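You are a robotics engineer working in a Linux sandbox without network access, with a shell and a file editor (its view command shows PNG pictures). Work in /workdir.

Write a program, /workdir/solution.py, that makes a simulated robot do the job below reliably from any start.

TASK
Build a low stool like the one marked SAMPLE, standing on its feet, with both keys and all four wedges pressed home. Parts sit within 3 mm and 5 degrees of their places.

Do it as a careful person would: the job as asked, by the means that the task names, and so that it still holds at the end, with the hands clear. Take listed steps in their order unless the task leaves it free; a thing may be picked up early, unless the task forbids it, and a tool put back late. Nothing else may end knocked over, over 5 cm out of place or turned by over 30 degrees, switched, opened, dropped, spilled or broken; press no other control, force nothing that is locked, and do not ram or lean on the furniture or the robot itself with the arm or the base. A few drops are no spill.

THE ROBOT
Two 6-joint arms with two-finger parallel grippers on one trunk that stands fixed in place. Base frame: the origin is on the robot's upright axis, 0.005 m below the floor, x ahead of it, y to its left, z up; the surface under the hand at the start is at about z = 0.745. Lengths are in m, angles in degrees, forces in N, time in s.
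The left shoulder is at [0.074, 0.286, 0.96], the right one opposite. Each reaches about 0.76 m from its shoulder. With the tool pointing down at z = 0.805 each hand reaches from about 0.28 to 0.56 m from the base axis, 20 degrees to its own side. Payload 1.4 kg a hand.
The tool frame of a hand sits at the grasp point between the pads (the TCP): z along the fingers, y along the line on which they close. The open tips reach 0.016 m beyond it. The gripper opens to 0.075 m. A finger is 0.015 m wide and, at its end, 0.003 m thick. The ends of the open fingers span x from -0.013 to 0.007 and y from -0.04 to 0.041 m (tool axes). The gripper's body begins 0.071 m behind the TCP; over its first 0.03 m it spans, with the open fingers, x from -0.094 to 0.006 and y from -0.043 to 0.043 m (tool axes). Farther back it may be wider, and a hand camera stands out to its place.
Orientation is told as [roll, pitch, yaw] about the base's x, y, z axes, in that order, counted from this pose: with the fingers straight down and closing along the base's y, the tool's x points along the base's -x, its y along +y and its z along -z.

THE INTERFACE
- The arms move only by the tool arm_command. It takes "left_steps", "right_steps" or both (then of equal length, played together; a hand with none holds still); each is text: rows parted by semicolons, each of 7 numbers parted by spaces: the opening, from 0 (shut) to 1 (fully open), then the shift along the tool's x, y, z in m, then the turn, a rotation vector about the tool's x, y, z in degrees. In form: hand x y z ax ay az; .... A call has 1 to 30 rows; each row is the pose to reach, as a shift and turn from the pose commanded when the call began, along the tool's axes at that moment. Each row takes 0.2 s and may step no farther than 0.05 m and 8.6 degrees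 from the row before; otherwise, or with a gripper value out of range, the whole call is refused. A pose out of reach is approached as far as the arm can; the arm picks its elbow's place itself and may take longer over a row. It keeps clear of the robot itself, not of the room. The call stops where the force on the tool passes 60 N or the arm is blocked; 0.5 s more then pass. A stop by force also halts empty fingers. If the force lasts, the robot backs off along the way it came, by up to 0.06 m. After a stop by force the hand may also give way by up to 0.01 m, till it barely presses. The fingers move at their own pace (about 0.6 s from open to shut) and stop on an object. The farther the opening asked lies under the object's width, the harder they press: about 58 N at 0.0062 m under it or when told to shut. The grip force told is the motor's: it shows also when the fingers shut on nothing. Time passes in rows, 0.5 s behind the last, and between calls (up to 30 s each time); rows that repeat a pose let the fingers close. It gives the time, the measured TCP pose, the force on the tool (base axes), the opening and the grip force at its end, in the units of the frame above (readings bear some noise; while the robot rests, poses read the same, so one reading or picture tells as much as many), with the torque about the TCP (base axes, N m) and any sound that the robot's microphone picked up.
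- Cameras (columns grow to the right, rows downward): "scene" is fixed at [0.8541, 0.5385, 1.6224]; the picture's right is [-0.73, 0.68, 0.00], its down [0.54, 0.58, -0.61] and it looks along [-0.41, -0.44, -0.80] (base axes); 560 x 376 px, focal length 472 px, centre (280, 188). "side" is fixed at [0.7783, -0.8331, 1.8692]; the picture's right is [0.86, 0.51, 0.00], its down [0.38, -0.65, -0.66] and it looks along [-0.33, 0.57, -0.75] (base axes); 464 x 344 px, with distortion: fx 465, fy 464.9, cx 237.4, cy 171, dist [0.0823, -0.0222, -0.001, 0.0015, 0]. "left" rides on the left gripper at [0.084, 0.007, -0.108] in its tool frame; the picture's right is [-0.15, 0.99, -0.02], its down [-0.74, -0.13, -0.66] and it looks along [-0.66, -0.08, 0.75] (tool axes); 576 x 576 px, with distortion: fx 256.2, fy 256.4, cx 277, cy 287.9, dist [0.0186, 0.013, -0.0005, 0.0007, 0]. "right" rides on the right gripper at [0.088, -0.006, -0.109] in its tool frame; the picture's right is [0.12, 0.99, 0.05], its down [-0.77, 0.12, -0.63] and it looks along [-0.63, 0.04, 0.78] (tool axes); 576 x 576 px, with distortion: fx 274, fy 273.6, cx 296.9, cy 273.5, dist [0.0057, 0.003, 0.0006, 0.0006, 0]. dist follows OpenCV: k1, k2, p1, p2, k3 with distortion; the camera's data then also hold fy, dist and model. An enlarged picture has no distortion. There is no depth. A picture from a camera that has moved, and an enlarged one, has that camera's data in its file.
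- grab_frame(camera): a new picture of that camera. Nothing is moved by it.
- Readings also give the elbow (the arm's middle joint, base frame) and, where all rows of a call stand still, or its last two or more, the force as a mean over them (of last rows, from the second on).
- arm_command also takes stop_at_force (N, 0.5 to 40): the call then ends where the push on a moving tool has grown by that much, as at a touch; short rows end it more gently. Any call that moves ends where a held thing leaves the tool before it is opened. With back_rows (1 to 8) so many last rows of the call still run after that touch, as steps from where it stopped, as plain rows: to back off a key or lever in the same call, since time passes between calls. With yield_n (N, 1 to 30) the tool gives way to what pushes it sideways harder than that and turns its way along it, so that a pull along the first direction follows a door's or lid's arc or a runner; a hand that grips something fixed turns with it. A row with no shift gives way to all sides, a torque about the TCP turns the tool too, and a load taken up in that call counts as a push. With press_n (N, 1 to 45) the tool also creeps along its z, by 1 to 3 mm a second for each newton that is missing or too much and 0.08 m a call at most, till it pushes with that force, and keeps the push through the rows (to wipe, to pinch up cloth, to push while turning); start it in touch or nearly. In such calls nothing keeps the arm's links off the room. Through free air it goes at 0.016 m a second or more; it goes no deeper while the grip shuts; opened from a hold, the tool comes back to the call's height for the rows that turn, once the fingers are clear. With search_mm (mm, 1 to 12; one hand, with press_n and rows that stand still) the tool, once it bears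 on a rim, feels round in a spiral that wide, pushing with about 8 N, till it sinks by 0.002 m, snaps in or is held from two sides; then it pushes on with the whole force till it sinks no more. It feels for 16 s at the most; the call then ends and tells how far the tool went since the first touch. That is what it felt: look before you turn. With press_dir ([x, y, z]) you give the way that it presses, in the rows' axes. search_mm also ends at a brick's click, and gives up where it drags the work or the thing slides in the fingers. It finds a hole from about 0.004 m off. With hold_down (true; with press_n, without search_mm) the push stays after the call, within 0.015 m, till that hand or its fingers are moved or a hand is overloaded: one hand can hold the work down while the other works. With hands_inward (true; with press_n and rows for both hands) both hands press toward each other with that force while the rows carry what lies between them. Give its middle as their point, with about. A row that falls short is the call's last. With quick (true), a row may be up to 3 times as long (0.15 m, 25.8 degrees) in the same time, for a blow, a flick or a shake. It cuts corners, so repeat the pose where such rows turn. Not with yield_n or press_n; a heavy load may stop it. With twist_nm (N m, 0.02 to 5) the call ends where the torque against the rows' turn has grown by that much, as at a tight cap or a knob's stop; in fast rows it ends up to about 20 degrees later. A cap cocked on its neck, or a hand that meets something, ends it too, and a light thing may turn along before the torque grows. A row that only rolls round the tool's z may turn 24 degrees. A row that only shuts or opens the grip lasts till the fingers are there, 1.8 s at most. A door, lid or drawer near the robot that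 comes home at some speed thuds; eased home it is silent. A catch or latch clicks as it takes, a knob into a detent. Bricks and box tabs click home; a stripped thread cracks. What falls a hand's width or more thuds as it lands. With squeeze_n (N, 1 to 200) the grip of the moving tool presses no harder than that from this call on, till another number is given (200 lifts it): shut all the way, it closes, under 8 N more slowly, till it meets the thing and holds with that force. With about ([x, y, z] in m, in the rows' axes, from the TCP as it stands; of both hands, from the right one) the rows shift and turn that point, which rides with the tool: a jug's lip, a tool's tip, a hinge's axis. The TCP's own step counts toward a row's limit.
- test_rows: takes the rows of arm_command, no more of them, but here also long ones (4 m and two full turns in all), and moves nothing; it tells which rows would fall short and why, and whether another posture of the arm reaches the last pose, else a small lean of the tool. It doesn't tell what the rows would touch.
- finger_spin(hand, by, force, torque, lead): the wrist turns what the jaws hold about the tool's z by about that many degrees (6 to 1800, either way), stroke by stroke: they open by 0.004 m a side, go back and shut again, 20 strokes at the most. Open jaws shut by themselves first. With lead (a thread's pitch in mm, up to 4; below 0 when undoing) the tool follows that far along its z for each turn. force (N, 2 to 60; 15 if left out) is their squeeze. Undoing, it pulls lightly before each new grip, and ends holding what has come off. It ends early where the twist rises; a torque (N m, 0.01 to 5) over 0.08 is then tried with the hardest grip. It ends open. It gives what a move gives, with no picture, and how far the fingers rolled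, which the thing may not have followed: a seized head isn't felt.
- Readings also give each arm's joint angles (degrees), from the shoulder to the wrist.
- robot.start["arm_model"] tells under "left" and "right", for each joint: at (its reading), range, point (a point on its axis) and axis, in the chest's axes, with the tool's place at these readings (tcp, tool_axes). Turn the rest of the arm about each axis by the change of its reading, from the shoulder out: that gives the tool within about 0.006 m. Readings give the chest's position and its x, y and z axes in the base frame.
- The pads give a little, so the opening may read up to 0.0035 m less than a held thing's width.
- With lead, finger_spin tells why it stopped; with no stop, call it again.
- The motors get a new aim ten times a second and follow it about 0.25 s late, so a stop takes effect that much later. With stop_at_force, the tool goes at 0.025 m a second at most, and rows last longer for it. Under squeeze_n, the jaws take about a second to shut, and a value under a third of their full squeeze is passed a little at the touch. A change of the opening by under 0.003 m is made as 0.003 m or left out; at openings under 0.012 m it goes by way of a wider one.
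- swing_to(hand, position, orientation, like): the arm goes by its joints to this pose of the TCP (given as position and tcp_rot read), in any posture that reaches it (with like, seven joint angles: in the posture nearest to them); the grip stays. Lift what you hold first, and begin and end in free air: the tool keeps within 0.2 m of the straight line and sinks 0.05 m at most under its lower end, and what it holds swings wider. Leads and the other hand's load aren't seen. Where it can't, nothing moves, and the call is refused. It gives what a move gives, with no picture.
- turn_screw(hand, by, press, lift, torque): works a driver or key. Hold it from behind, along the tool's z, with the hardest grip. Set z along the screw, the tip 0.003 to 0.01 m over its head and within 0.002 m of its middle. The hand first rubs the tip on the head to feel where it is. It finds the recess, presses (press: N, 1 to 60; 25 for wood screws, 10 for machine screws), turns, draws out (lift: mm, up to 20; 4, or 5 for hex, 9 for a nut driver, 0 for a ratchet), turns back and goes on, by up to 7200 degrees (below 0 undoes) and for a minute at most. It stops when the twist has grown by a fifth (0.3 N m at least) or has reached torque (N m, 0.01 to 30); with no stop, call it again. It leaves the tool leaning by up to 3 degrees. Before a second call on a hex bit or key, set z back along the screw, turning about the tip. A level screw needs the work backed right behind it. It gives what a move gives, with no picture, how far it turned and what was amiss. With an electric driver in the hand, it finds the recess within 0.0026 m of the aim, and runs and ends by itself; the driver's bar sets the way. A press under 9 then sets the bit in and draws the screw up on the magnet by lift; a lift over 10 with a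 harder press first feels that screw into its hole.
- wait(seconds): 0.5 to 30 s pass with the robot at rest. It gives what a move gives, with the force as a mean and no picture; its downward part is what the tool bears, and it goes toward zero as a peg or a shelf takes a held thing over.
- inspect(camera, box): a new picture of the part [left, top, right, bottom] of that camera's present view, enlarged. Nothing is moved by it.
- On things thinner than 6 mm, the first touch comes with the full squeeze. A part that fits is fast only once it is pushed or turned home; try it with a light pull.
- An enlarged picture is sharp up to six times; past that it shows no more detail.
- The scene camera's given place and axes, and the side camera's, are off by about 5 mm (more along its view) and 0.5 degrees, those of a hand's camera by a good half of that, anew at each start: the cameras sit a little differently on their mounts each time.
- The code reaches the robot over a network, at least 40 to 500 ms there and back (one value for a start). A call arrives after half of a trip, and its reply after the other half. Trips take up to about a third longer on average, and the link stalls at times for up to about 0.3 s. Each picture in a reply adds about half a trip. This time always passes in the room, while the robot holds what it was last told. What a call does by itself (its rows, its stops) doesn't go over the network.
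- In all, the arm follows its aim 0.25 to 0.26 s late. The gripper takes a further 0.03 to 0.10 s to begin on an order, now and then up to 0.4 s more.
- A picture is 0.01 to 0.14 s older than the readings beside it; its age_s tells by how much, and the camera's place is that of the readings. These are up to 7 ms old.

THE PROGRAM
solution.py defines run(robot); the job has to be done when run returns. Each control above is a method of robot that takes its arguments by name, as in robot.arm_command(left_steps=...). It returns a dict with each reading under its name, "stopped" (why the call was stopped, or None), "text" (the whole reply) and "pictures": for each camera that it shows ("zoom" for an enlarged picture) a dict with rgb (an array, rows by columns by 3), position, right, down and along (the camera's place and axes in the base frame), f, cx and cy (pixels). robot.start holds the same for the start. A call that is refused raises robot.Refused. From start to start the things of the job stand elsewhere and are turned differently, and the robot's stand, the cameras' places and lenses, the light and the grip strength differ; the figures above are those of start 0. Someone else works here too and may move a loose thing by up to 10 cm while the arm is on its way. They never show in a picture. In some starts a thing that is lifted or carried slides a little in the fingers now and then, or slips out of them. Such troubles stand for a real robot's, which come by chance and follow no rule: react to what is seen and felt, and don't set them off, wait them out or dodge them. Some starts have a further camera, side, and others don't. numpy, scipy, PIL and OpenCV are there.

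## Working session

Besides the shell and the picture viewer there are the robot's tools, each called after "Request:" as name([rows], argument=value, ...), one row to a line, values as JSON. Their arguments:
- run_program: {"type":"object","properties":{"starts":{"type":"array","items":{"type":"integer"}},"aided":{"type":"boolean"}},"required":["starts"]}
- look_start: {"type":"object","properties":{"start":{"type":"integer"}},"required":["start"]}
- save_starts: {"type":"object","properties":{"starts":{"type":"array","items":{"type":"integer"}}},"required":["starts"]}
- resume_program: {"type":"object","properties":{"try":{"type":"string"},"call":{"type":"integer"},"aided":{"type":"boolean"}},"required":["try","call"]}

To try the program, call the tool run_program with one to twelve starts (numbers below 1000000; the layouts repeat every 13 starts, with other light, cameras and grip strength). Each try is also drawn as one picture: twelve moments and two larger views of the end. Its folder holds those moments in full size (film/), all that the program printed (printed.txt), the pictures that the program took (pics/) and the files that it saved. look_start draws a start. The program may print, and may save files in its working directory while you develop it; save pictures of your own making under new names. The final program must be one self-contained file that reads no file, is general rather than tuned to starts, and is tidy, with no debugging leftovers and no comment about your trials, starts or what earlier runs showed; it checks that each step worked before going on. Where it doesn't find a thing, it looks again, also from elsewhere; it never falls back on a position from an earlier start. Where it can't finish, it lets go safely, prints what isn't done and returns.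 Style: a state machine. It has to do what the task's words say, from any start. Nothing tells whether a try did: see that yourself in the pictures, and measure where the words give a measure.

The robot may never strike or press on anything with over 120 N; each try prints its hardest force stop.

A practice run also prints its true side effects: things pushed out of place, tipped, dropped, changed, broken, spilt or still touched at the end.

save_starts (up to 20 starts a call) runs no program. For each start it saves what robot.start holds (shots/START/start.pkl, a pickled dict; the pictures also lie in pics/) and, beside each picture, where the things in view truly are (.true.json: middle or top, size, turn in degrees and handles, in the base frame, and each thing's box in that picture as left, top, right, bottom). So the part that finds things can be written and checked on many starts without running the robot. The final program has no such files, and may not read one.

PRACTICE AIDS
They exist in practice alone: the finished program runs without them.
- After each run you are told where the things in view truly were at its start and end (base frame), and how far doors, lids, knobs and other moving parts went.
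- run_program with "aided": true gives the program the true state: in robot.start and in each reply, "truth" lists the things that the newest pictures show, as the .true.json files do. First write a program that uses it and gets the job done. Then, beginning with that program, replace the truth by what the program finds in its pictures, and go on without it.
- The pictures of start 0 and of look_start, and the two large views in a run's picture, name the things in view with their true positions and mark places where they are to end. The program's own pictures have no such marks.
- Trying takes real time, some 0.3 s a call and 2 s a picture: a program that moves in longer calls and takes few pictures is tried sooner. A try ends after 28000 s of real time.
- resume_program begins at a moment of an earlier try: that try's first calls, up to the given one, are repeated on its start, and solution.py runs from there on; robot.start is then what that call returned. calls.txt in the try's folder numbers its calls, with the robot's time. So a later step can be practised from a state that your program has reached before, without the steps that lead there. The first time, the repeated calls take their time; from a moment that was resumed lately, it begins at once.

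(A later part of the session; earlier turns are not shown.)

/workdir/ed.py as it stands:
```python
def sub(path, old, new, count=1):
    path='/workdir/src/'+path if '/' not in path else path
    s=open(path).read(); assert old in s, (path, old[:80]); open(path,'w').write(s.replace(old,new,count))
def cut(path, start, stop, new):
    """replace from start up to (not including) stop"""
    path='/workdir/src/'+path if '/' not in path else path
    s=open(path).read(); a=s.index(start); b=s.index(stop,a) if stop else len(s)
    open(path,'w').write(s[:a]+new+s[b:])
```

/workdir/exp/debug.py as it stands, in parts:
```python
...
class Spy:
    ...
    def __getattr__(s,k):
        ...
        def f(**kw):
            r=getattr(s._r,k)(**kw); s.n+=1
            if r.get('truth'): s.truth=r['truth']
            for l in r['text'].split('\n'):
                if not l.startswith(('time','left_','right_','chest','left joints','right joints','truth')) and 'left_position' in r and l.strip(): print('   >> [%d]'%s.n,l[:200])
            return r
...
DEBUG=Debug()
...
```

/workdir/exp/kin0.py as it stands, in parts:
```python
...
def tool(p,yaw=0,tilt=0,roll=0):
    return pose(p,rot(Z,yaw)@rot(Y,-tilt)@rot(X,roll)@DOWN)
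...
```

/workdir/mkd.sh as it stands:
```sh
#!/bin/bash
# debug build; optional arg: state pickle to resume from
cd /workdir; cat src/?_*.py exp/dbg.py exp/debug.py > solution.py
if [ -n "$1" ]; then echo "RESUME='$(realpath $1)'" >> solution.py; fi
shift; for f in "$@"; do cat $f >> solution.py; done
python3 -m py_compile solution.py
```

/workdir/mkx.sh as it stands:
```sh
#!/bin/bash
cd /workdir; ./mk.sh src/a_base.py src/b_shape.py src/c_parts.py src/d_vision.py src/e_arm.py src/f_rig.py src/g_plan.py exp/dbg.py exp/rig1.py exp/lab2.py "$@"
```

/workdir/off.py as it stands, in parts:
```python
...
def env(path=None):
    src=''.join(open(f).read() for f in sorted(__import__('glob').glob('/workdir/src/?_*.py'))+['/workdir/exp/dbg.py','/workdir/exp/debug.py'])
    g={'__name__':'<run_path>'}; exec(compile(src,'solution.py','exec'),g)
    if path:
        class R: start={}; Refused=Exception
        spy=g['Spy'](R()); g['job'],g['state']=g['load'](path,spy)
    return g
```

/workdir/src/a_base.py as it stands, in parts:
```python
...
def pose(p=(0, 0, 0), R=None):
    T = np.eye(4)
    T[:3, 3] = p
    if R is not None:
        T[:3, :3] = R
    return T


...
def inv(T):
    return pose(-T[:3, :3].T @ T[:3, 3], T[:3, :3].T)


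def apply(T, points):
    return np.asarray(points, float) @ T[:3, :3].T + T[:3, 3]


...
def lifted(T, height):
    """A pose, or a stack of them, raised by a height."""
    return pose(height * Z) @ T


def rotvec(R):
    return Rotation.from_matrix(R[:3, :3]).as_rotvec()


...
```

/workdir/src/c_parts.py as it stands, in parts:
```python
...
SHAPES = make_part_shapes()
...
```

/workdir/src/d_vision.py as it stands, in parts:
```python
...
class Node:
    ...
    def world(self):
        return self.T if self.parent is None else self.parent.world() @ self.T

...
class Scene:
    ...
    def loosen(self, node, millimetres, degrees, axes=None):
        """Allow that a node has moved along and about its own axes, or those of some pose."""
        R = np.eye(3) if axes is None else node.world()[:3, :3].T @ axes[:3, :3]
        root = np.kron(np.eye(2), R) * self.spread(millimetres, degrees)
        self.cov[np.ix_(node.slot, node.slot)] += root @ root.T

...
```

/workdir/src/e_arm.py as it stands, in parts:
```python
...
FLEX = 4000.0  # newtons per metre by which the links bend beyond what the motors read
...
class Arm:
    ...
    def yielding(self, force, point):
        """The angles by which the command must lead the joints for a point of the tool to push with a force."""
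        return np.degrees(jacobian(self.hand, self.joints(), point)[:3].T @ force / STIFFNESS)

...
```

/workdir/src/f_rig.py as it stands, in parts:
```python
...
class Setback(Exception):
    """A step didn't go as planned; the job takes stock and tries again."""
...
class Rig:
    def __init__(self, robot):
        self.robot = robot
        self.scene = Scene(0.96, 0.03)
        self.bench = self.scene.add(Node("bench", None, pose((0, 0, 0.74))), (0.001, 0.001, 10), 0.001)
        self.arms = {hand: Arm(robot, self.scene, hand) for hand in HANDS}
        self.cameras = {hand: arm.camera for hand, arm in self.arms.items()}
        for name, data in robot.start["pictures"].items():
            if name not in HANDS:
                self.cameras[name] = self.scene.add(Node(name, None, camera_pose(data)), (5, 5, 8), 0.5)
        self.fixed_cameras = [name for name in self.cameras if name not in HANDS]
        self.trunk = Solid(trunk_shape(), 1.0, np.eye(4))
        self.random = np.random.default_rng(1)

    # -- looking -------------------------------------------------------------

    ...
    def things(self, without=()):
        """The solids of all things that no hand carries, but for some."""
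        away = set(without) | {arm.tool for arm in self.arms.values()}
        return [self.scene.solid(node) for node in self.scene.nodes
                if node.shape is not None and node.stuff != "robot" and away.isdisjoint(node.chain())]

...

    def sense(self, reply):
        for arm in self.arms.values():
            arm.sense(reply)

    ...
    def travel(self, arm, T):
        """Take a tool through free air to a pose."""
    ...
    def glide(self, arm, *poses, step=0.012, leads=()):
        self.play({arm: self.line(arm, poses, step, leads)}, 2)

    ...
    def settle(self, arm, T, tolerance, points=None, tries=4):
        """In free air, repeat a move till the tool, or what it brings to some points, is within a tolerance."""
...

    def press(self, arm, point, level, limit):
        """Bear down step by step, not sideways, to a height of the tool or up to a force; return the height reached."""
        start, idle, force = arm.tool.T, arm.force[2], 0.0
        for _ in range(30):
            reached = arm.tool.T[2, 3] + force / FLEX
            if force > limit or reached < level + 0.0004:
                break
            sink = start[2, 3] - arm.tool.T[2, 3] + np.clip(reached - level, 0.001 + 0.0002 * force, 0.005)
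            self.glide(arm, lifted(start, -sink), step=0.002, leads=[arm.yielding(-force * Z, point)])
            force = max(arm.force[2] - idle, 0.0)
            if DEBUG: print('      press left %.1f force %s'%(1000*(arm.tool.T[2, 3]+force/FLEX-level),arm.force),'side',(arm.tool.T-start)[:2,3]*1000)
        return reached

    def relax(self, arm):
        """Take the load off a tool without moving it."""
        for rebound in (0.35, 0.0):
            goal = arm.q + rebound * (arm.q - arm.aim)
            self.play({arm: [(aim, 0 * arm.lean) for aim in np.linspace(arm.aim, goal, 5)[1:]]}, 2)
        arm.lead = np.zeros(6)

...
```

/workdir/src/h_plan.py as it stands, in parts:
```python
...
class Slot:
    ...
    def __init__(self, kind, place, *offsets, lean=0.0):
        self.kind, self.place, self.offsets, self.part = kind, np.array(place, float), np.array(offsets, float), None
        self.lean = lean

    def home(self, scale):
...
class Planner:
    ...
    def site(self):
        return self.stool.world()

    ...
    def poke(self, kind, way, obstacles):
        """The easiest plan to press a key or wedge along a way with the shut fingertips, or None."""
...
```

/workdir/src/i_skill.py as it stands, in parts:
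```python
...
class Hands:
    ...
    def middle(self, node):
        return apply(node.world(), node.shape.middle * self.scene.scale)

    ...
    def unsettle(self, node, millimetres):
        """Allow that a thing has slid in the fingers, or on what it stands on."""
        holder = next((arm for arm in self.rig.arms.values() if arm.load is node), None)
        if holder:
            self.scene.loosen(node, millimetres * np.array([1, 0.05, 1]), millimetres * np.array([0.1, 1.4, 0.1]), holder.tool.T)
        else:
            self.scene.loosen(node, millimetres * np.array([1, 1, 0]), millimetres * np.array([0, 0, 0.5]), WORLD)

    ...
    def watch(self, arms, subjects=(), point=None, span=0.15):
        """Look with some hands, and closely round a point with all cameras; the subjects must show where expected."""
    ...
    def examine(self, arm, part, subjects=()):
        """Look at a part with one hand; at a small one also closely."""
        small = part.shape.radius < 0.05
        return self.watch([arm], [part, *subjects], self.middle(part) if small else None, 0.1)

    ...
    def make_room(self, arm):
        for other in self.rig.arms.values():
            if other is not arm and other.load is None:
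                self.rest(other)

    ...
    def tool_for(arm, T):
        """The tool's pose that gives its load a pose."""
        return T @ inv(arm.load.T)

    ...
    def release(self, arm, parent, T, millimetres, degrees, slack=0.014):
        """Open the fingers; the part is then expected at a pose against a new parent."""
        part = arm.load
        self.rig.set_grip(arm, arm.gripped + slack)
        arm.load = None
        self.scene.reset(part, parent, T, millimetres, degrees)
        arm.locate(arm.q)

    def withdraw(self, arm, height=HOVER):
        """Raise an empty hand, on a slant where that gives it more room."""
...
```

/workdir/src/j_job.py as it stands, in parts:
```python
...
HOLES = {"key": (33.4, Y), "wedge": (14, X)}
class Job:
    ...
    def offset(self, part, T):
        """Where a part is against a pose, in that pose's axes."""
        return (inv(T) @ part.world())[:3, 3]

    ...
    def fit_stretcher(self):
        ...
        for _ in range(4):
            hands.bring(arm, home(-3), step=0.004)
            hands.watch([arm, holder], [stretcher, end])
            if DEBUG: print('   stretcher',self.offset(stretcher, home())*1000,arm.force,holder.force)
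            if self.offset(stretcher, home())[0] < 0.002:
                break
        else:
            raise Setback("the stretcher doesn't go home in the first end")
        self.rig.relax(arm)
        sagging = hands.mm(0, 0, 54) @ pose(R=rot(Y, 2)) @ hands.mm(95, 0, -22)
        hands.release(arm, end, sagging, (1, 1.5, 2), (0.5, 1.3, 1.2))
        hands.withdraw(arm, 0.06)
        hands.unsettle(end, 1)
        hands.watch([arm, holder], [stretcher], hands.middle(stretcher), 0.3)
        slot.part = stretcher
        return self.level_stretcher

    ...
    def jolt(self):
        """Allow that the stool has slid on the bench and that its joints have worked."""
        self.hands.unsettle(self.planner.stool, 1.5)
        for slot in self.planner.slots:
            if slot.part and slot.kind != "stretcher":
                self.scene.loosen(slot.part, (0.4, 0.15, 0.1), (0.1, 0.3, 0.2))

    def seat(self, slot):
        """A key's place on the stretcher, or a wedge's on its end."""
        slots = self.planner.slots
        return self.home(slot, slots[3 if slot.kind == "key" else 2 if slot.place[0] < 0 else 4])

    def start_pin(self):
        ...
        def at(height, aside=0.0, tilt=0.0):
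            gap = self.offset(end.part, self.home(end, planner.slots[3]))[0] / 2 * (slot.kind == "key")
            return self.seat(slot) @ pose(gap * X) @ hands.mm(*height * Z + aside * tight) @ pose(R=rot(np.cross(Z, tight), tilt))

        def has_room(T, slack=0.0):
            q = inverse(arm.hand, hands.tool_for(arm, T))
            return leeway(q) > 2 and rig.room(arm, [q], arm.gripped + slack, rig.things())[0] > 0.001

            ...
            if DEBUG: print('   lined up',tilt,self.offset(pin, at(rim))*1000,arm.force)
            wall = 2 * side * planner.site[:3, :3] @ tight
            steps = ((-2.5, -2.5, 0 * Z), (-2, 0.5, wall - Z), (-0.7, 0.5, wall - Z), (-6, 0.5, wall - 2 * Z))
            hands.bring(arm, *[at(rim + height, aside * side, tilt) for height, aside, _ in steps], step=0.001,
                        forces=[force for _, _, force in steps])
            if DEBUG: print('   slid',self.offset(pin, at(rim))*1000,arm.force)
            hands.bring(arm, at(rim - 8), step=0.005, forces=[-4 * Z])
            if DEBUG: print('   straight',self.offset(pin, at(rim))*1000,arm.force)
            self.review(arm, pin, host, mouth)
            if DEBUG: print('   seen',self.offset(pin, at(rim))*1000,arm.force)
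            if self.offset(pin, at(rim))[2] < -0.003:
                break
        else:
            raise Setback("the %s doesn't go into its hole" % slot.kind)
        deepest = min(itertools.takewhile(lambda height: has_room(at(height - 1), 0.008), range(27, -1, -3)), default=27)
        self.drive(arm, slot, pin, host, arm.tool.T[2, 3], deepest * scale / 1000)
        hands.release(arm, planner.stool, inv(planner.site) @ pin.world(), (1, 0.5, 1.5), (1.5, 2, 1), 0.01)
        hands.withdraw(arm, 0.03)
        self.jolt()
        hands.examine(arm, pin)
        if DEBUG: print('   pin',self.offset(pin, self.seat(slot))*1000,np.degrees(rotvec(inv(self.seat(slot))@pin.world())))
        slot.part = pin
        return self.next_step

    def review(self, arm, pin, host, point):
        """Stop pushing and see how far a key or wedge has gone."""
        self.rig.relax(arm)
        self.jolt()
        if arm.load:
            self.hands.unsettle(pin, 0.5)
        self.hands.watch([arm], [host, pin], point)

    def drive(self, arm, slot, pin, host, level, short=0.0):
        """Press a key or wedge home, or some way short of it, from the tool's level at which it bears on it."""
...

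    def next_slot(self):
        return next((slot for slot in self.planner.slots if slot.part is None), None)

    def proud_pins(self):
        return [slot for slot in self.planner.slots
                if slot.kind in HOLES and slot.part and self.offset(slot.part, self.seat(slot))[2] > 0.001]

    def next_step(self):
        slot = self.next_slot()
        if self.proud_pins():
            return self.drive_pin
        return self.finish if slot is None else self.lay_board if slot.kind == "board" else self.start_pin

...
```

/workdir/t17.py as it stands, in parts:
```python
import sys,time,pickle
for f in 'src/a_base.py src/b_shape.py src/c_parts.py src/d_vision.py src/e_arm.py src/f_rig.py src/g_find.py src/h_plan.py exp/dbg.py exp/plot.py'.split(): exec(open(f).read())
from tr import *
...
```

```bash
cd /workdir
python3 - <<'EOF'
from ed import *
cut('f_rig.py','    def press(self','    def relax(self','''    def sink(self, arm, point, level, limit):
        """Bear down step by step, not sideways, to a height of the tool or up to a force; return the height reached."""
        start, idle, force = arm.tool.T, arm.force[2], 0.0
        for _ in range(20):
            reached = arm.tool.T[2, 3] + force / FLEX
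            if force > limit or reached < level + 0.0005:
                break
            depth = start[2, 3] - arm.tool.T[2, 3] + np.clip(0.6 * (reached - level), 0.001, 0.005)
            self.glide(arm, lifted(start, -depth), step=0.002, leads=[arm.yielding(-force * Z, point)])
            force = max(arm.force[2] - idle, 0.0)
            if DEBUG: print('      sink left %.1f force %s'%(1000*(arm.tool.T[2, 3]+force/FLEX-level),arm.force),'side',(arm.tool.T-start)[:2,3]*1000)
        return reached

    def press(self, arm, point, forces):
        """Push straight down with one force after the other till something snaps home; tell whether it did."""
        start, self.heard = arm.tool.T, ""
        for force in forces:
            self.glide(arm, lifted(start, arm.tool.T[2, 3] - start[2, 3]), step=0.002, leads=[arm.yielding(-force * Z, point)])
            if DEBUG: print('      press %d force %s'%(force,arm.force),'moved',(arm.tool.T-start)[:3,3]*1000)
            if "snap" in self.heard or arm.force[2] > max(forces):
                break
        return "snap" in self.heard

''')
sub('f_rig.py','''    def sense(self, reply):
        for arm''','''    def sense(self, reply):
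        self.heard += str(reply.get("heard", ""))
        for arm''')
sub('f_rig.py','''        self.random = np.random.default_rng(1)
''','''        self.random = np.random.default_rng(1)
        self.heard = ""
''')
cut('j_job.py','        deepest = min(itertools.takewhile','        hands.release(arm, planner.stool, inv(planner.site) @ pin.world()','''        deepest = min(itertools.takewhile(lambda height: has_room(at(height - 1), 0.008), range(27, -1, -3)), default=27)
        if deepest:
            rig.sink(arm, mouth, hands.tool_for(arm, at(deepest))[2, 3], 10)
            rig.relax(arm)
        else:
            self.drive(arm, slot, pin, arm.tool.T[2, 3])
''')
sub('j_job.py','''            self.review(arm, pin, host, mouth)
''','''            rig.relax(arm)
            self.jolt()
            hands.unsettle(pin, 0.5)
            hands.watch([arm], [host, pin], mouth)
''')
cut('j_job.py','    def review(self','    def next_slot(self','''    def drive(self, arm, slot, pin, level):
        """Press a key just past its place, or a wedge till it snaps; the tool bears on it from a level on."""
        rig, point = self.rig, self.hands.middle(pin)
        proud = self.offset(pin, self.seat(slot))[2]
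        if DEBUG: print('   proud %.1f'%(proud*1000))
        if slot.kind == "key":
            beyond = 0.0012 if arm.load or proud < 0.005 else -0.001
            level = rig.sink(arm, point, level - proud - beyond, 9 + 6 * max(slot.pushes - 1, 0))
        else:
            level = rig.sink(arm, point, level - proud, 6)
            slot.snapped = rig.press(arm, point, (15, 25, 33, 40, 46, 52))
        slot.pushes += 1
        rig.relax(arm)
        return level

    def drive_pin(self):
        """Press on the head of a key or wedge that stands proud, with the shut fingertips."""
        rig, hands, planner = self.rig, self.hands, self.planner
        slot = self.proud_pins()[0]
        pin, length = slot.part, SHAPES[slot.kind].high[2] * self.scene.scale

        def under_head(height):
            return pose(apply(pin.world(), length * Z) + (height - length) * Z, planner.site[:3, :3])

        depth = self.offset(pin, self.seat(slot))[2] + 0.001
        plan = planner.poke(slot.kind, np.array([under_head(h) for h in (0.02, 0, -depth)]), rig.things([pin]))
        if plan is None:
            raise Setback("the %s's head can't be reached" % slot.kind)
        if DEBUG: DEBUG.plan(pin, plan)
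        arm, error = plan.arm, 0.0
        hands.make_room(arm)
        arm.grip = 0.0
        rig.travel(arm, under_head(0.02) @ plan.grasp)
        hands.watch([arm], [pin])
        while slot in self.proud_pins():
            if slot.pushes > 6:
                raise Setback("the %s doesn't go home" % slot.kind)
            rig.glide(arm, under_head(0.004) @ plan.grasp)
            rig.settle(arm, under_head(0.004) @ plan.grasp, 0.0012)
            touching = (under_head(0) @ plan.grasp)[2, 3] + error
            level = self.drive(arm, slot, pin, touching)
            pin.T = pin.T @ pose(min(level - touching, 0) * Z)
            self.scene.loosen(pin, (0.5, 0.2, 2), (0.5, 1.5, 0.5))
            rig.glide(arm, under_head(0.025) @ plan.grasp)
            self.jolt()
            hands.examine(arm, pin)
            error = level - (under_head(0) @ plan.grasp)[2, 3]
            if DEBUG: print('   pin',self.offset(pin, self.seat(slot))*1000,np.degrees(rotvec(inv(self.seat(slot))@pin.world())),'error %.1f'%(1000*error))
        hands.withdraw(arm, 0.02)
        return self.next_step

''')
cut('j_job.py','    def proud_pins(self','    def next_step(self','''    def proud_pins(self):
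        """The slots whose key or wedge isn't home yet."""
        def is_proud(slot):
            height = self.offset(slot.part, self.seat(slot))[2]
            return height > 0.0 if slot.kind == "key" else not slot.snapped and (slot.pushes < 2 or height > 0.0006)

        return [slot for slot in self.planner.slots if slot.kind in HOLES and slot.part and is_proud(slot)]

''')
sub('h_plan.py','        self.lean = lean\n','        self.lean, self.pushes, self.snapped = lean, 0, False\n')
sub('/workdir/exp/debug.py','''            for l in r['text'].split('\\n'):''','''            if 'heard' in r['text'] and 'heard' not in r: print('KEYS',list(r))
            for l in r['text'].split('\\n'):''')
EOF
./mkd.sh ""
```

```text
(no output)
```

Request:
run_program(starts=[0,2,3,4,5,6,7,8,9,10,11,12], aided=true)

```text
start 0: the program crashed; ended at 66 s after 31 calls; force stops 0; side effects: none; picture: runs/034_start0/film.png
truly, at the start (base frame, m): stool stretcher middle [0.498, -0.254, 0.767], turned 179.0 degrees; stool end middle [0.473, -0.36, 0.822], turned -96.0 degrees; stool foot middle [0.365, 0.092, 0.757], turned -157.0 degrees; seat board middle [0.44, -0.082, 0.754], turned 40.0 degrees; tusk key middle [0.341, -0.376, 0.78], turned -96.0 degrees; stool end middle [0.465, -0.439, 0.822], turned -96.0 degrees; stool foot middle [0.546, 0.133, 0.757], turned 173.0 degrees; seat board middle [0.358, 0.399, 0.754], turned 81.0 degrees; tusk key middle [0.334, -0.435, 0.78], turned -96.0 degrees; tenon wedge middle [0.291, -0.324, 0.771], turned -96.0 degrees; tenon wedge middle [0.286, -0.371, 0.771], turned -96.0 degrees; tenon wedge middle [0.281, -0.418, 0.771], turned -96.0 degrees; tenon wedge middle [0.276, -0.466, 0.771],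 turned -96.0 degrees
truly, at the end (base frame, m): stool stretcher middle [0.498, -0.254, 0.767], turned 179.0 degrees; stool end middle [0.473, -0.36, 0.822], turned -96.0 degrees; stool foot middle [0.365, 0.092, 0.757], turned -157.0 degrees; seat board middle [0.476, 0.263, 0.754], turned 41.0 degrees; tusk key middle [0.341, -0.376, 0.78], turned -96.0 degrees; stool end middle [0.465, -0.439, 0.822], turned -96.0 degrees; stool foot middle [0.546, 0.133, 0.757], turned 173.0 degrees; seat board middle [0.358, 0.399, 0.754], turned 81.0 degrees; tusk key middle [0.334, -0.435, 0.78], turned -96.0 degrees; tenon wedge middle [0.291, -0.324, 0.771], turned -96.0 degrees; tenon wedge middle [0.286, -0.371, 0.771], turned -96.0 degrees; tenon wedge middle [0.281, -0.418, 0.771], turned -96.0 degrees; tenon wedge middle [0.276, -0.466, 0.771], turned -96.0 degrees
true floor 0.745 scale 0.9892857142857143
STATE survey call 0 real 0 cpu 4 scale 0.960 floor 740.0
  look 0 [6] csLR    low: 
STATE choose_site call 6 real 13 cpu 11 scale 0.989 floor 745.7
sites 1629 [12.3 12.5 12.7 12.8 12.8]
  move board right aside [0.5 0.2] 40 tilt 40 at [-74.2   0.   10.6]
  move foot left slot [0.4 0. ] -90 tilt 8 at [0.  0.  9.2]
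  move foot left slot [ 0.4 -0.2] -90 tilt 40 at [  0.  -19.8  10.6]
STATE clear_site call 6 real 26 cpu 20 scale 0.989 floor 745.7
 PLAN board right at [-74.2   0.   10.6] close y tilt 40 to [480.3 254.6 745.7] 40
  look 1 [9] R board 0.84/112 e[-2.2 -8.8  0.3] z0.0 t0   low: 
  look 2 [11] R board 0.85/111 e[-2.2 -8.6  0.9] z0.0 t0   low: 
  look 3 [16] R board 0.93/98 e[-3.  -7.2  0.3] z37.0 t1   low: 
  look 4 [18] R board 0.95/100 e[  6.9 -10.3   1.5] z24.0 t2   low: board:0.08/82 foot:0.08/105 foot:0.01/85
  look 5 [24] R board 0.89/131 e[ 1.7 -7.3 -2.3] z0.0 t0   low: 
STATE clear_site call 24 real 66 cpu 23 scale 0.985 floor 742.9
 PLAN foot left at [0.  0.  9.2] close x tilt 8 to [365.    3.6 742.9] -90
  look 6 [27] L foot 0.87/130 e[ 0.1 -4.6 -2.1] z0.0 t0   low: 
  look 7 [29] L foot 0.93/150 e[-0.2 -4.4 -2.2] z0.0 t0   low: 
Traceback (most recent call last):
  File "solution.py", line 2444, in run
    else: _run(robot)
          ~~~~^^^^^^^
  File "solution.py", line 2354, in run
    job.run(job.survey)
    ~~~~~~~^^^^^^^^^^^^
  File "solution.py", line 1947, in run
    state = state()
  File "solution.py", line 1993, in clear_site
    self.hands.fetch(part, plan)
    ~~~~~~~~~~~~~~~~^^^^^^^^^^^^
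  File "solution.py", line 1882, in fetch
    self.take(part, plan)
    ~~~~~~~~~^^^^^^^^^^^^
  File "solution.py", line 1864, in take
    rig.settle(arm, target(0), 0.002, tries=3)
    ~~~~~~~~~~^^^^^^^^^^^^^^^^^^^^^^^^^^^^^^^^
  File "solution.py", line 1126, in settle
    raise Setback("the %s hand bears on something" % arm.hand)
<run_path>.Setback: the left hand bears on something

start 2: the program crashed; ended at 5 s after 6 calls; force stops 0; side effects: none; picture: runs/034_start2/film.png
truly, at the start (base frame, m): stool stretcher middle [0.605, 0.14, 0.758], turned -99.0 degrees; stool end middle [0.622, -0.1, 0.81], turned -83.0 degrees; stool foot middle [0.477, 0.062, 0.748], turned 9.0 degrees; seat board middle [0.53, 0.407, 0.746], turned 35.0 degrees; tusk key middle [0.495, -0.144, 0.771], turned -83.0 degrees; stool end middle [0.631, -0.173, 0.81], turned -83.0 degrees; stool foot middle [0.385, 0.656, 0.748], turned -111.0 degrees; seat board middle [0.493, 0.553, 0.746], turned 12.0 degrees; tusk key middle [0.501, -0.2, 0.771], turned -83.0 degrees; tenon wedge middle [0.439, -0.107, 0.761], turned -83.0 degrees; tenon wedge middle [0.444, -0.152, 0.761], turned -83.0 degrees; tenon wedge middle [0.449, -0.196, 0.761], turned -83.0 degrees; tenon wedge middle [0.455, -0.24, 0.761], turned -83.0 degrees
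truly, at the end (base frame, m): stool stretcher middle [0.605, 0.14, 0.758], turned -99.0 degrees; stool end middle [0.622, -0.1, 0.81], turned -83.0 degrees; stool foot middle [0.477, 0.062, 0.748], turned 9.0 degrees; seat board middle [0.53, 0.407, 0.746], turned 35.0 degrees; tusk key middle [0.495, -0.144, 0.771], turned -83.0 degrees; stool end middle [0.631, -0.173, 0.81], turned -83.0 degrees; stool foot middle [0.385, 0.656, 0.748], turned -111.0 degrees; seat board middle [0.493, 0.553, 0.746], turned 12.0 degrees; tusk key middle [0.501, -0.2, 0.771], turned -83.0 degrees; tenon wedge middle [0.439, -0.107, 0.761], turned -83.0 degrees; tenon wedge middle [0.444, -0.152, 0.761], turned -83.0 degrees; tenon wedge middle [0.449, -0.196, 0.761], turned -83.0 degrees; tenon wedge middle [0.455, -0.24, 0.761], turned -83.0 degrees
8]
  move foot left slot [0.4 0.2] -80 tilt 8 at [0.  0.  9.2]
  move foot left slot [0.4 0.1] -80 tilt 16 at [0.  0.  9.8]
  stuck ['stretcher'] 2
  no delivery key [-109.8    0.    59.6]
  move board left aside [0.5 0.4] 9 tilt 16 at [0.  0.  9.8]
  move foot left slot [0.4 0.2] -80 tilt 8 at [0.  0.  9.2]
  move foot left slot [0.5 0.1] -80 tilt 16 at [0.  0.  9.8]
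  stuck ['stretcher'] 2
  no delivery key [-109.8    0.    59.6]
  move board left aside [0.5 0.4] 9 tilt 16 at [0.  0.  9.8]
  move foot left slot [0.5 0.2] -80 tilt 8 at [0.  0.  9.2]
  move foot left aside [0.4 0.1] -172 tilt 16 at [0.  0.  9.8]
  move foot left aside [0.4 0.1] -172 tilt 8 at [0.  0.  9.2]
  move foot left aside [0.4 0.1] -172 tilt 8 at [0.  0.  9.2]
  move foot left aside [0.4 0.1] -172 tilt 8 at [0.  0.  9.2]
  move foot left aside [0.4 0.1] -172 tilt 8 at [0.  0.  9.2]
  move foot left aside [0.4 0.1] -172 tilt 8 at [0.  0.  9.2]
  move foot left aside [0.4 0.1] -172 tilt 8 at [0.  0.  9.2]
  move foot left aside [0.4 0.1] -172 tilt 8 at [0.  0.  9.2]
  move foot left aside [0.4 0.1] -172 tilt 8 at [0.  0.  9.2]
  move foot left aside [0.4 0.1] -172 tilt 8 at [0.  0.  9.2]
  move foot left slot [0.5 0.2] -80 tilt 16 at [0.  0.  9.8]
  move foot left aside [0.5 0.3] -79 tilt 16 at [0.  0.  9.8]
  move foot left aside [0.5 0.1] -64 tilt 8 at [0.  0.  9.2]
  move foot left aside [0.5 0.1] -64 tilt 8 at [0.  0.  9.2]
  move foot left aside [0.5 0.1] -64 tilt 8 at [0.  0.  9.2]
  move foot left aside [0.5 0.1] -64 tilt 8 at [0.  0.  9.2]
  move foot left aside [0.5 0.1] -64 tilt 8 at [0.  0.  9.2]
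  move foot left aside [0.5 0.1] -64 tilt 8 at [0.  0.  9.2]
  move foot left aside [0.5 0.1] -64 tilt 8 at [0.  0.  9.2]
  move foot left aside [0.5 0.1] -64 tilt 8 at [0.  0.  9.2]
  move foot left aside [0.5 0.1] -64 tilt 8 at [0.  0.  9.2]
  move foot left aside [0.5 0.1] -64 tilt 8 at [0.  0.  9.2]
Traceback (most recent call last):
  File "solution.py", line 2444, in run
    else: _run(robot)
          ~~~~^^^^^^^
  File "solution.py", line 2354, in run
    job.run(job.survey)
    ~~~~~~~^^^^^^^^^^^^
  File "solution.py", line 1947, in run
    state = state()
  File "solution.py", line 1970, in choose_site
    raise Setback("no site")
<run_path>.Setback: no site

start 3: the program crashed; ended at 54 s after 24 calls; force stops 0; side effects: none; picture: runs/034_start3/film.png
truly, at the start (base frame, m): stool stretcher middle [0.446, 0.048, 0.755], turned -151.0 degrees; stool end middle [0.485, -0.203, 0.808], turned -94.0 degrees; stool foot middle [0.546, 0.198, 0.745], turned -137.0 degrees; seat board middle [0.441, 0.336, 0.743], turned -4.0 degrees; tusk key middle [0.352, -0.223, 0.768], turned -94.0 degrees; stool end middle [0.48, -0.279, 0.808], turned -94.0 degrees; stool foot middle [0.512, 0.515, 0.745], turned 66.0 degrees; seat board middle [0.441, 0.434, 0.743], turned 174.0 degrees; tusk key middle [0.349, -0.281, 0.768], turned -94.0 degrees; tenon wedge middle [0.303, -0.175, 0.759], turned -94.0 degrees; tenon wedge middle [0.3, -0.221, 0.759], turned -94.0 degrees; tenon wedge middle [0.297, -0.267, 0.759], turned -94.0 degrees; tenon wedge middle [0.294, -0.312, 0.759], turned -94.0 degrees
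truly, at the end (base frame, m): stool stretcher middle [0.485, 0.072, 0.755], turned 100.0 degrees; stool end middle [0.485, -0.203, 0.808], turned -94.0 degrees; stool foot middle [0.546, 0.198, 0.745], turned -137.0 degrees; seat board middle [0.441, 0.336, 0.743], turned -4.0 degrees; tusk key middle [0.352, -0.223, 0.768], turned -94.0 degrees; stool end middle [0.48, -0.279, 0.808], turned -94.0 degrees; stool foot middle [0.561, 0.533, 0.745], turned 64.0 degrees; seat board middle [0.441, 0.434, 0.743], turned 174.0 degrees; tusk key middle [0.349, -0.281, 0.768], turned -94.0 degrees; tenon wedge middle [0.303, -0.175, 0.759], turned -94.0 degrees; tenon wedge middle [0.3, -0.221, 0.759], turned -94.0 degrees; tenon wedge middle [0.297, -0.267, 0.759], turned -94.0 degrees; tenon wedge middle [0.294, -0.312, 0.759], turned -94.0 degrees
true floor 0.734 scale 0.9535714285714285
STATE survey call 0 real 0 cpu 4 scale 0.960 floor 740.0
  look 0 [6] csLR    low: 
STATE choose_site call 6 real 25 cpu 10 scale 0.952 floor 741.6
sites 877 [15.1 15.5 15.7 15.7 16. ]
  move stretcher left aside [0.5 0.1] -81 tilt 16 at [ 0.  0. 19.]
  move foot left slot [0.3 0.1] -90 tilt 16 at [0.  0.  9.8]
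  move foot left slot [ 0.3 -0.1] -90 tilt 16 at [0.  0.  9.8]
STATE clear_site call 6 real 58 cpu 22 scale 0.952 floor 741.6
 PLAN stretcher left at [ 0.  0. 19.] close y tilt 16 to [485.3  67.6 741.6] -81
  look 1 [9] L stretcher 0.97/135 e[-2.1 -5.3  5.9] z0.0 t0   low: 
   MOVED stretcher in bench 0.88->0.97/151 [-0.9  0.   0. ] [ 0. -0. -0.]
  look 2 [11] L stretcher 0.97/151 e[-2.6 -5.4  5.9] z0.0 t0   low: 
  look 3 [15] L stretcher 0.98/147 e[-2.8 -4.1  6.7] z41.0 t1   low: 
  look 4 [17] L stretcher 0.94/140 e[ 0.4 -4.4  8.9] z38.0 t2   low: wedge:0.48/6
  look 5 [22] L stretcher 0.98/125 e[ 0.9 -5.   9. ] z0.0 t0   low: wedge:0.47/5 wedge:0.47/5
STATE clear_site call 22 real 95 cpu 24 scale 0.946 floor 743.2
 PLAN foot left at [0.  0.  9.8] close x tilt 16 to [335.   74.9 743.2] -90
  look 6 [24] L foot 0.02/125 e[-43.4 -23.3   4.2] z0.0 t0   low: 
Traceback (most recent call last):
  File "solution.py", line 2444, in run
    else: _run(robot)
          ~~~~^^^^^^^
  File "solution.py", line 2354, in run
    job.run(job.survey)
    ~~~~~~~^^^^^^^^^^^^
  File "solution.py", line 1947, in run
    state = state()
  File "solution.py", line 1993, in clear_site
    self.hands.fetch(part, plan)
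    ~~~~~~~~~~~~~~~~^^^^^^^^^^^^
  File "solution.py", line 1882, in fetch
    self.take(part, plan)
    ~~~~~~~~~^^^^^^^^^^^^
  File "solution.py", line 1858, in take
    if part not in self.watch([arm], [part]):
                   ~~~~~~~~~~^^^^^^^^^^^^^^^
  File "solution.py", line 1798, in watch
    raise Setback("the %s isn't where it should be" % node.kind)
<run_path>.Setback: the foot isn't where it should be

start 4: the program crashed; ended at 686 s after 419 calls; force stops 0; side effects: none; picture: runs/034_start4/film.png
truly, at the start (base frame, m): stool stretcher middle [0.63, 0.028, 0.763], turned -162.0 degrees; stool end middle [0.637, -0.086, 0.816], turned -77.0 degrees; stool foot middle [0.438, 0.346, 0.754], turned 0.0 degrees; seat board middle [0.516, 0.183, 0.751], turned 0.0 degrees; tusk key middle [0.516, -0.144, 0.777], turned -77.0 degrees; stool end middle [0.654, -0.16, 0.816], turned -77.0 degrees; stool foot middle [0.404, 0.596, 0.754], turned -36.0 degrees; seat board middle [0.438, 0.502, 0.751], turned 26.0 degrees; tusk key middle [0.528, -0.199, 0.777], turned -77.0 degrees; tenon wedge middle [0.455, -0.112, 0.767], turned -77.0 degrees; tenon wedge middle [0.465, -0.156, 0.767], turned -77.0 degrees; tenon wedge middle [0.475, -0.201, 0.767], turned -77.0 degrees; tenon wedge middle [0.485, -0.245, 0.767], turned -77.0 degrees
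truly, at the end (base frame, m): stool stretcher middle [0.427, 0.124, 0.816], turned -80.0 degrees; stool end middle [0.411, 0.212, 0.818], turned -80.0 degrees; stool foot middle [0.411, 0.213, 0.754], turned -80.0 degrees; seat board middle [0.549, 0.313, 0.751], turned -81.0 degrees; tusk key middle [0.408, 0.228, 0.827], turned -80.0 degrees; stool end middle [0.442, 0.035, 0.818], turned -80.0 degrees; stool foot middle [0.443, 0.035, 0.754], turned -80.0 degrees; seat board middle [0.395, 0.118, 0.878], turned -80.0 degrees; tusk key middle [0.445, 0.02, 0.826], turned 100.0 degrees; tenon wedge middle [0.455, -0.112, 0.767], turned -77.0 degrees; tenon wedge middle [0.465, -0.156, 0.767], turned -77.0 degrees; tenon wedge middle [0.475, -0.201, 0.767], turned -77.0 degrees; tenon wedge middle [0.485, -0.245, 0.767], turned -77.0 degrees; sample stool middle [0.863, 0.319, 0.825], turned -72.0 degrees
0.94/180 e[18.3 -6.3 -0.3] z0.0 t0   low: 
  look 78 [394] L board 0.94/165 e[17.9 -5.7  0.3] z43.0 t0   low: 
  look 79 [396] L board 0.95/138 e[15.1 -4.3  0.5] z161.0 t0 | end 0.61/35 e[15.7 -4.9  0.4] z6.0 t0 | end 0.98/16 e[13.9 -5.   0.4] z6.0 t0   low: foot:0.38/10
  look 80 [400] Lcs board 0.95/288 e[14.6 -4.7 -0.5] z151.0 t0 | end 0.79/156 e[15.7 -4.9  0.4] z6.0 t0 | end 0.94/119 e[13.9 -4.9  0.4] z6.0 t0   low: 
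  look 81 [403] L board 0.94/110 e[14.7 -4.1  0.5] z138.0 t0   low: 
   board [ 0.1 -0.1 10.6] 10.632333428449021 [0.8 0.1 0.4]
   board [-0.4 -0.5 -0.2] -0.15660176729489664 [ 0.5 -1.6  6.5]
  look 82 [412] LRcs board 0.98/311 e[14.4 -3.9 -0.2] z127.0 t0   low: 
   board [-0.2 -0.   0. ] 0.06831144152197398 [ 0.6  0.4 -1.6]
STATE next_step call 412 real 918 cpu 84 scale 0.944 floor 742.7
STATE lay_board call 412 real 918 cpu 84 scale 0.944 floor 742.7
 PLAN board left at [0.  0.  9.8] close y tilt 16 to [472.6 124.4 869.2] -81
  look 83 [414] L board 0.87/135 e[16.1 -6.6  0.3] z0.0 t0   low: sample:0.29/6 end:0.54/5 end:0.49/44
  look 84 [416] L board 0.95/172 e[16.3 -6.6  0.2] z0.0 t0   low: board:0.35/17 end:0.42/49
   >> [419] stopped in row 6 (left hand): the held thing left the tool; the commanded pose is now the measured one
Traceback (most recent call last):
  File "solution.py", line 2444, in run
    else: _run(robot)
          ~~~~^^^^^^^
  File "solution.py", line 2354, in run
    job.run(job.survey)
    ~~~~~~~^^^^^^^^^^^^
  File "solution.py", line 1947, in run
    state = state()
  File "solution.py", line 2321, in lay_board
    arm = self.fetch_for(slot, planner.site @ slot.way(scale))
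  File "solution.py", line 2009, in fetch_for
    self.hands.fetch(part, plan)
    ~~~~~~~~~~~~~~~~^^^^^^^^^^^^
  File "solution.py", line 1883, in fetch
    self.rig.glide(plan.arm, lifted(plan.arm.tool.T, HOVER))
    ~~~~~~~~~~~~~~^^^^^^^^^^^^^^^^^^^^^^^^^^^^^^^^^^^^^^^^^^
  File "solution.py", line 1113, in glide
    self.play({arm: self.line(arm, poses, step, leads)}, 2)
    ~~~~~~~~~^^^^^^^^^^^^^^^^^^^^^^^^^^^^^^^^^^^^^^^^^^^^^^
  File "solution.py", line 1093, in play
    raise Setback(reply["stopped"])
<run_path>.Setback: stopped in row 6 (left hand): the held thing left the tool; the commanded pose is now the measured one

start 5: the program crashed; ended at 212 s after 111 calls; force stops 0; side effects: st stretcher is still touched; st end0 is still touched; picture: runs/034_start5/film.png
truly, at the start (base frame, m): stool stretcher middle [0.44, -0.108, 0.757], turned -17.0 degrees; stool end middle [0.493, -0.332, 0.81], turned -97.0 degrees; stool foot middle [0.463, 0.048, 0.748], turned 77.0 degrees; seat board middle [0.459, 0.22, 0.745], turned -4.0 degrees; tusk key middle [0.359, -0.345, 0.77], turned -97.0 degrees; stool end middle [0.484, -0.406, 0.81], turned -97.0 degrees; stool foot middle [0.369, 0.403, 0.748], turned -16.0 degrees; seat board middle [0.542, 0.289, 0.745], turned -3.0 degrees; tusk key middle [0.352, -0.401, 0.77], turned -97.0 degrees; tenon wedge middle [0.313, -0.295, 0.761], turned -97.0 degrees; tenon wedge middle [0.307, -0.34, 0.761], turned -97.0 degrees; tenon wedge middle [0.302, -0.384, 0.761], turned -97.0 degrees; tenon wedge middle [0.297, -0.429, 0.761], turned -97.0 degrees
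truly, at the end (base frame, m): stool stretcher middle [0.393, -0.093, 0.806], turned 90.0 degrees; stool end middle [0.38, 0.062, 0.813], turned -90.0 degrees; stool foot middle [0.382, -0.18, 0.748], turned 90.0 degrees; seat board middle [0.459, 0.22, 0.745], turned -4.0 degrees; tusk key middle [0.359, -0.345, 0.77], turned -97.0 degrees; stool end middle [0.484, -0.406, 0.81], turned -97.0 degrees; stool foot middle [0.379, 0.062, 0.748], turned -90.0 degrees; seat board middle [0.542, 0.289, 0.745], turned -3.0 degrees; tusk key middle [0.352, -0.401, 0.77], turned -97.0 degrees; tenon wedge middle [0.313, -0.295, 0.761], turned -97.0 degrees; tenon wedge middle [0.307, -0.34, 0.761], turned -97.0 degrees; tenon wedge middle [0.302, -0.384, 0.761], turned -97.0 degrees; tenon wedge middle [0.297, -0.429, 0.761], turned -97.0 degrees; sample stool middle [0.823, -0.08, 0.818], turned -126.0 degrees
40.0 t1 | foot 0.98/46 e[-0.7 -0.7  0.3] z0.0 t0   low: 
  look 20 [72] RLcs end 0.90/496 e[ 0.5 -1.4  0.3] z27.0 t0 | foot 0.95/456 e[-0.1 -1.1  0.7] z0.0 t0   low: 
  look 21 [75] R end 0.81/124 e[ 0.4 -1.6  0.4] z8.0 t0 | foot 0.95/61 e[ 0.3 -1.7  0.7] z0.0 t0   low: 
  look 22 [79] R end 0.86/118 e[ 0.1 -1.3  0.4] z6.0 t0   low: 
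STATE hold_first_end call 79 real 233 cpu 31 scale 0.936 floor 737.4
 PLAN end left at [ 0.   0.  84.2] close x tilt 16 to [381.2  59.5 760. ] -90
  look 23 [82] L end 0.86/77 e[ 0.7 -1.4  0.2] z6.0 t0   low: 
  look 24 [84] L end 0.90/95 e[ 0.7 -1.4  0.2] z6.0 t0   low: 
  look 25 [93] LRcs end 0.93/417 e[ 0.3 -2.4 -0.2] z7.0 t1   low: 
STATE fit_stretcher call 93 real 259 cpu 33 scale 0.937 floor 736.3
 PLAN stretcher right at [46.9  0.  18.7] close y tilt 40 to [379.9 -29.1 789.2] -90
  look 26 [95] R stretcher 0.93/121 e[-4.7 -0.9  0.1] z0.0 t0   low: 
  look 27 [97] R stretcher 0.94/166 e[-4.8 -1.   0.1] z0.0 t0   low: 
  look 28 [101] R stretcher 0.84/149 e[-4.4 -1.7  0.6] z41.0 t0   low: 
  look 29 [104] R stretcher 0.82/135 e[-11.1   4.2   2.7] z57.0 t1   low: board:0.39/25 board:0.13/21 foot:0.05/15 foot:0.17/134 end:0.22/9
  look 30 [106] Ls end 0.88/180 e[ 0.4 -2.8  0.1] z7.0 t1   low: stretcher:0.27/157
  look 31 [111] RLLs stretcher 0.44/412 e[-9.   3.7  4.1] z47.0 t1 | end 0.89/407 e[ 0.4 -2.9  0.2] z7.0 t1   low: foot:0.26/156
Traceback (most recent call last):
  File "solution.py", line 2444, in run
    else: _run(robot)
          ~~~~^^^^^^^
  File "solution.py", line 2354, in run
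    job.run(job.survey)
    ~~~~~~~^^^^^^^^^^^^
  File "solution.py", line 1947, in run
    state = state()
  File "solution.py", line 2077, in fit_stretcher
    hands.line_up(arm, lambda: home(62), [end], mouth, helpers=[holder])
    ~~~~~~~~~~~~~^^^^^^^^^^^^^^^^^^^^^^^^^^^^^^^^^^^^^^^^^^^^^^^^^^^^^^^
  File "solution.py", line 1841, in line_up
    self.watch([arm, *helpers], [arm.load, *subjects], mouths.mean(0), 0.12 + np.ptp(mouths, axis=0).max())
    ~~~~~~~~~~^^^^^^^^^^^^^^^^^^^^^^^^^^^^^^^^^^^^^^^^^^^^^^^^^^^^^^^^^^^^^^^^^^^^^^^^^^^^^^^^^^^^^^^^^^^^^
  File "solution.py", line 1798, in watch
    raise Setback("the %s isn't where it should be" % node.kind)
<run_path>.Setback: the stretcher isn't where it should be

start 6: the program crashed; ended at 274 s after 181 calls; force stops 0; side effects: st end0 is still touched; st end1 is still touched; picture: runs/034_start6/film.png
truly, at the start (base frame, m): stool stretcher middle [0.457, -0.335, 0.76], turned -17.0 degrees; stool end middle [0.434, -0.446, 0.814], turned -102.0 degrees; stool foot middle [0.495, -0.199, 0.75], turned 16.0 degrees; seat board middle [0.472, 0.014, 0.747], turned -7.0 degrees; tusk key middle [0.3, -0.449, 0.773], turned -102.0 degrees; stool end middle [0.419, -0.522, 0.814], turned -102.0 degrees; stool foot middle [0.532, 0.315, 0.75], turned 1.0 degrees; seat board middle [0.57, 0.122, 0.747], turned -11.0 degrees; tusk key middle [0.289, -0.505, 0.773], turned -102.0 degrees; tenon wedge middle [0.257, -0.393, 0.764], turned -102.0 degrees; tenon wedge middle [0.248, -0.439, 0.764], turned -102.0 degrees; tenon wedge middle [0.239, -0.484, 0.764], turned -102.0 degrees; tenon wedge middle [0.229, -0.53, 0.764], turned -102.0 degrees
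truly, at the end (base frame, m): stool stretcher middle [0.352, -0.073, 0.815], turned 79.0 degrees; stool end middle [0.37, 0.018, 0.818], turned -100.0 degrees; stool foot middle [0.369, 0.015, 0.75], turned -100.0 degrees; seat board middle [0.476, -0.625, 0.747], turned -11.0 degrees; tusk key middle [0.3, -0.449, 0.773], turned -102.0 degrees; stool end middle [0.327, -0.208, 0.816], turned -101.0 degrees; stool foot middle [0.326, -0.21, 0.75], turned -101.0 degrees; seat board middle [0.57, 0.122, 0.747], turned -11.0 degrees; tusk key middle [0.289, -0.505, 0.773], turned -102.0 degrees; tenon wedge middle [0.257, -0.393, 0.764], turned -102.0 degrees; tenon wedge middle [0.248, -0.439, 0.764], turned -102.0 degrees; tenon wedge middle [0.239, -0.484, 0.764], turned -102.0 degrees; tenon wedge middle [0.229, -0.53, 0.764], turned -102.0 degrees; sample stool middle [0.698, -0.145, 0.823], turned -161.0 degrees
floor 736.6
  look 35 [132] Lc stretcher 0.97/184 e[ 6.4  3.8 -2.1] z54.0 t1   low: 
   tip miss [ 2.2  2.  -2.6]
  look 36 [137] Lc stretcher 0.95/186 e[ 6.2  3.4 -2.7] z55.0 t0   low: 
   tip miss [-1.8  0.7 -1.5]
STATE fit_second_end call 137 real 341 cpu 45 scale 0.964 floor 736.5
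 PLAN end right at [ 0.  24.1 86.8] close x tilt 16 to [ 338.7 -222.8  759.7] -100
  look 37 [139] R end 0.94/106 e[ 9.8  4.8 -2.1] z3.0 t0   low: 
  look 38 [141] R end 0.94/117 e[ 9.7  4.9 -2.1] z3.0 t0   low: 
  look 39 [145] R end 0.92/116 e[ 9.8  4.9 -1.9] z44.0 t1   low: 
  look 40 [147] R end 0.86/91 e[ 7.4  2.9 -2.5] z43.0 t1 | foot 0.88/49 e[ 7.8  3.2 -1.9] z0.0 t0   low: 
  look 41 [150] Rc end 0.93/194 e[ 7.9  3.6 -2.2] z26.0 t0 | foot 0.93/205 e[ 7.8  3.2 -1.9] z0.0 t0   low: 
  look 42 [154] R end 0.87/86 e[ 8.1  3.3 -1.8] z8.0 t0 | foot 0.78/70 e[ 9.3  3.4 -1.9] z0.0 t0   low: 
   MOVED stretcher in end 0.92->0.98/217 [-0.3 -0.3  0.3] [1.6 0.4 0.5]
  look 43 [158] RRc end 0.91/492 e[ 7.9  2.9 -2.2] z8.0 t0 | stretcher 0.98/217 e[ 6.2  3.4 -2. ] z55.0 t0   low: end:0.47/7
  look 44 [163] RL stretcher 0.96/201 e[ 5.9  3.7 -2.2] z55.0 t0 | end 0.83/88 e[ 7.4  3.1 -1.8] z6.0 t2   low: 
   second [47.9 -1.  -0.1] [-3.5 -2.2 -1.1] [ 1.3 -0.9 -4.8]
  look 45 [167] RRc end 0.89/483 e[ 7.8  3.2 -2.5] z7.0 t1 | stretcher 0.97/213 e[ 6.7  3.6 -2.2] z55.0 t0   low: 
  look 46 [171] RL stretcher 0.96/203 e[ 5.8  2.7 -1.7] z54.0 t1 | end 0.86/87 e[ 7.7  2.4 -2. ] z5.0 t1   low: 
   second [48.6 -0.3 -0.3] [-3.  -2.7 -0.9] [ 1.5 -1.  -4.9]
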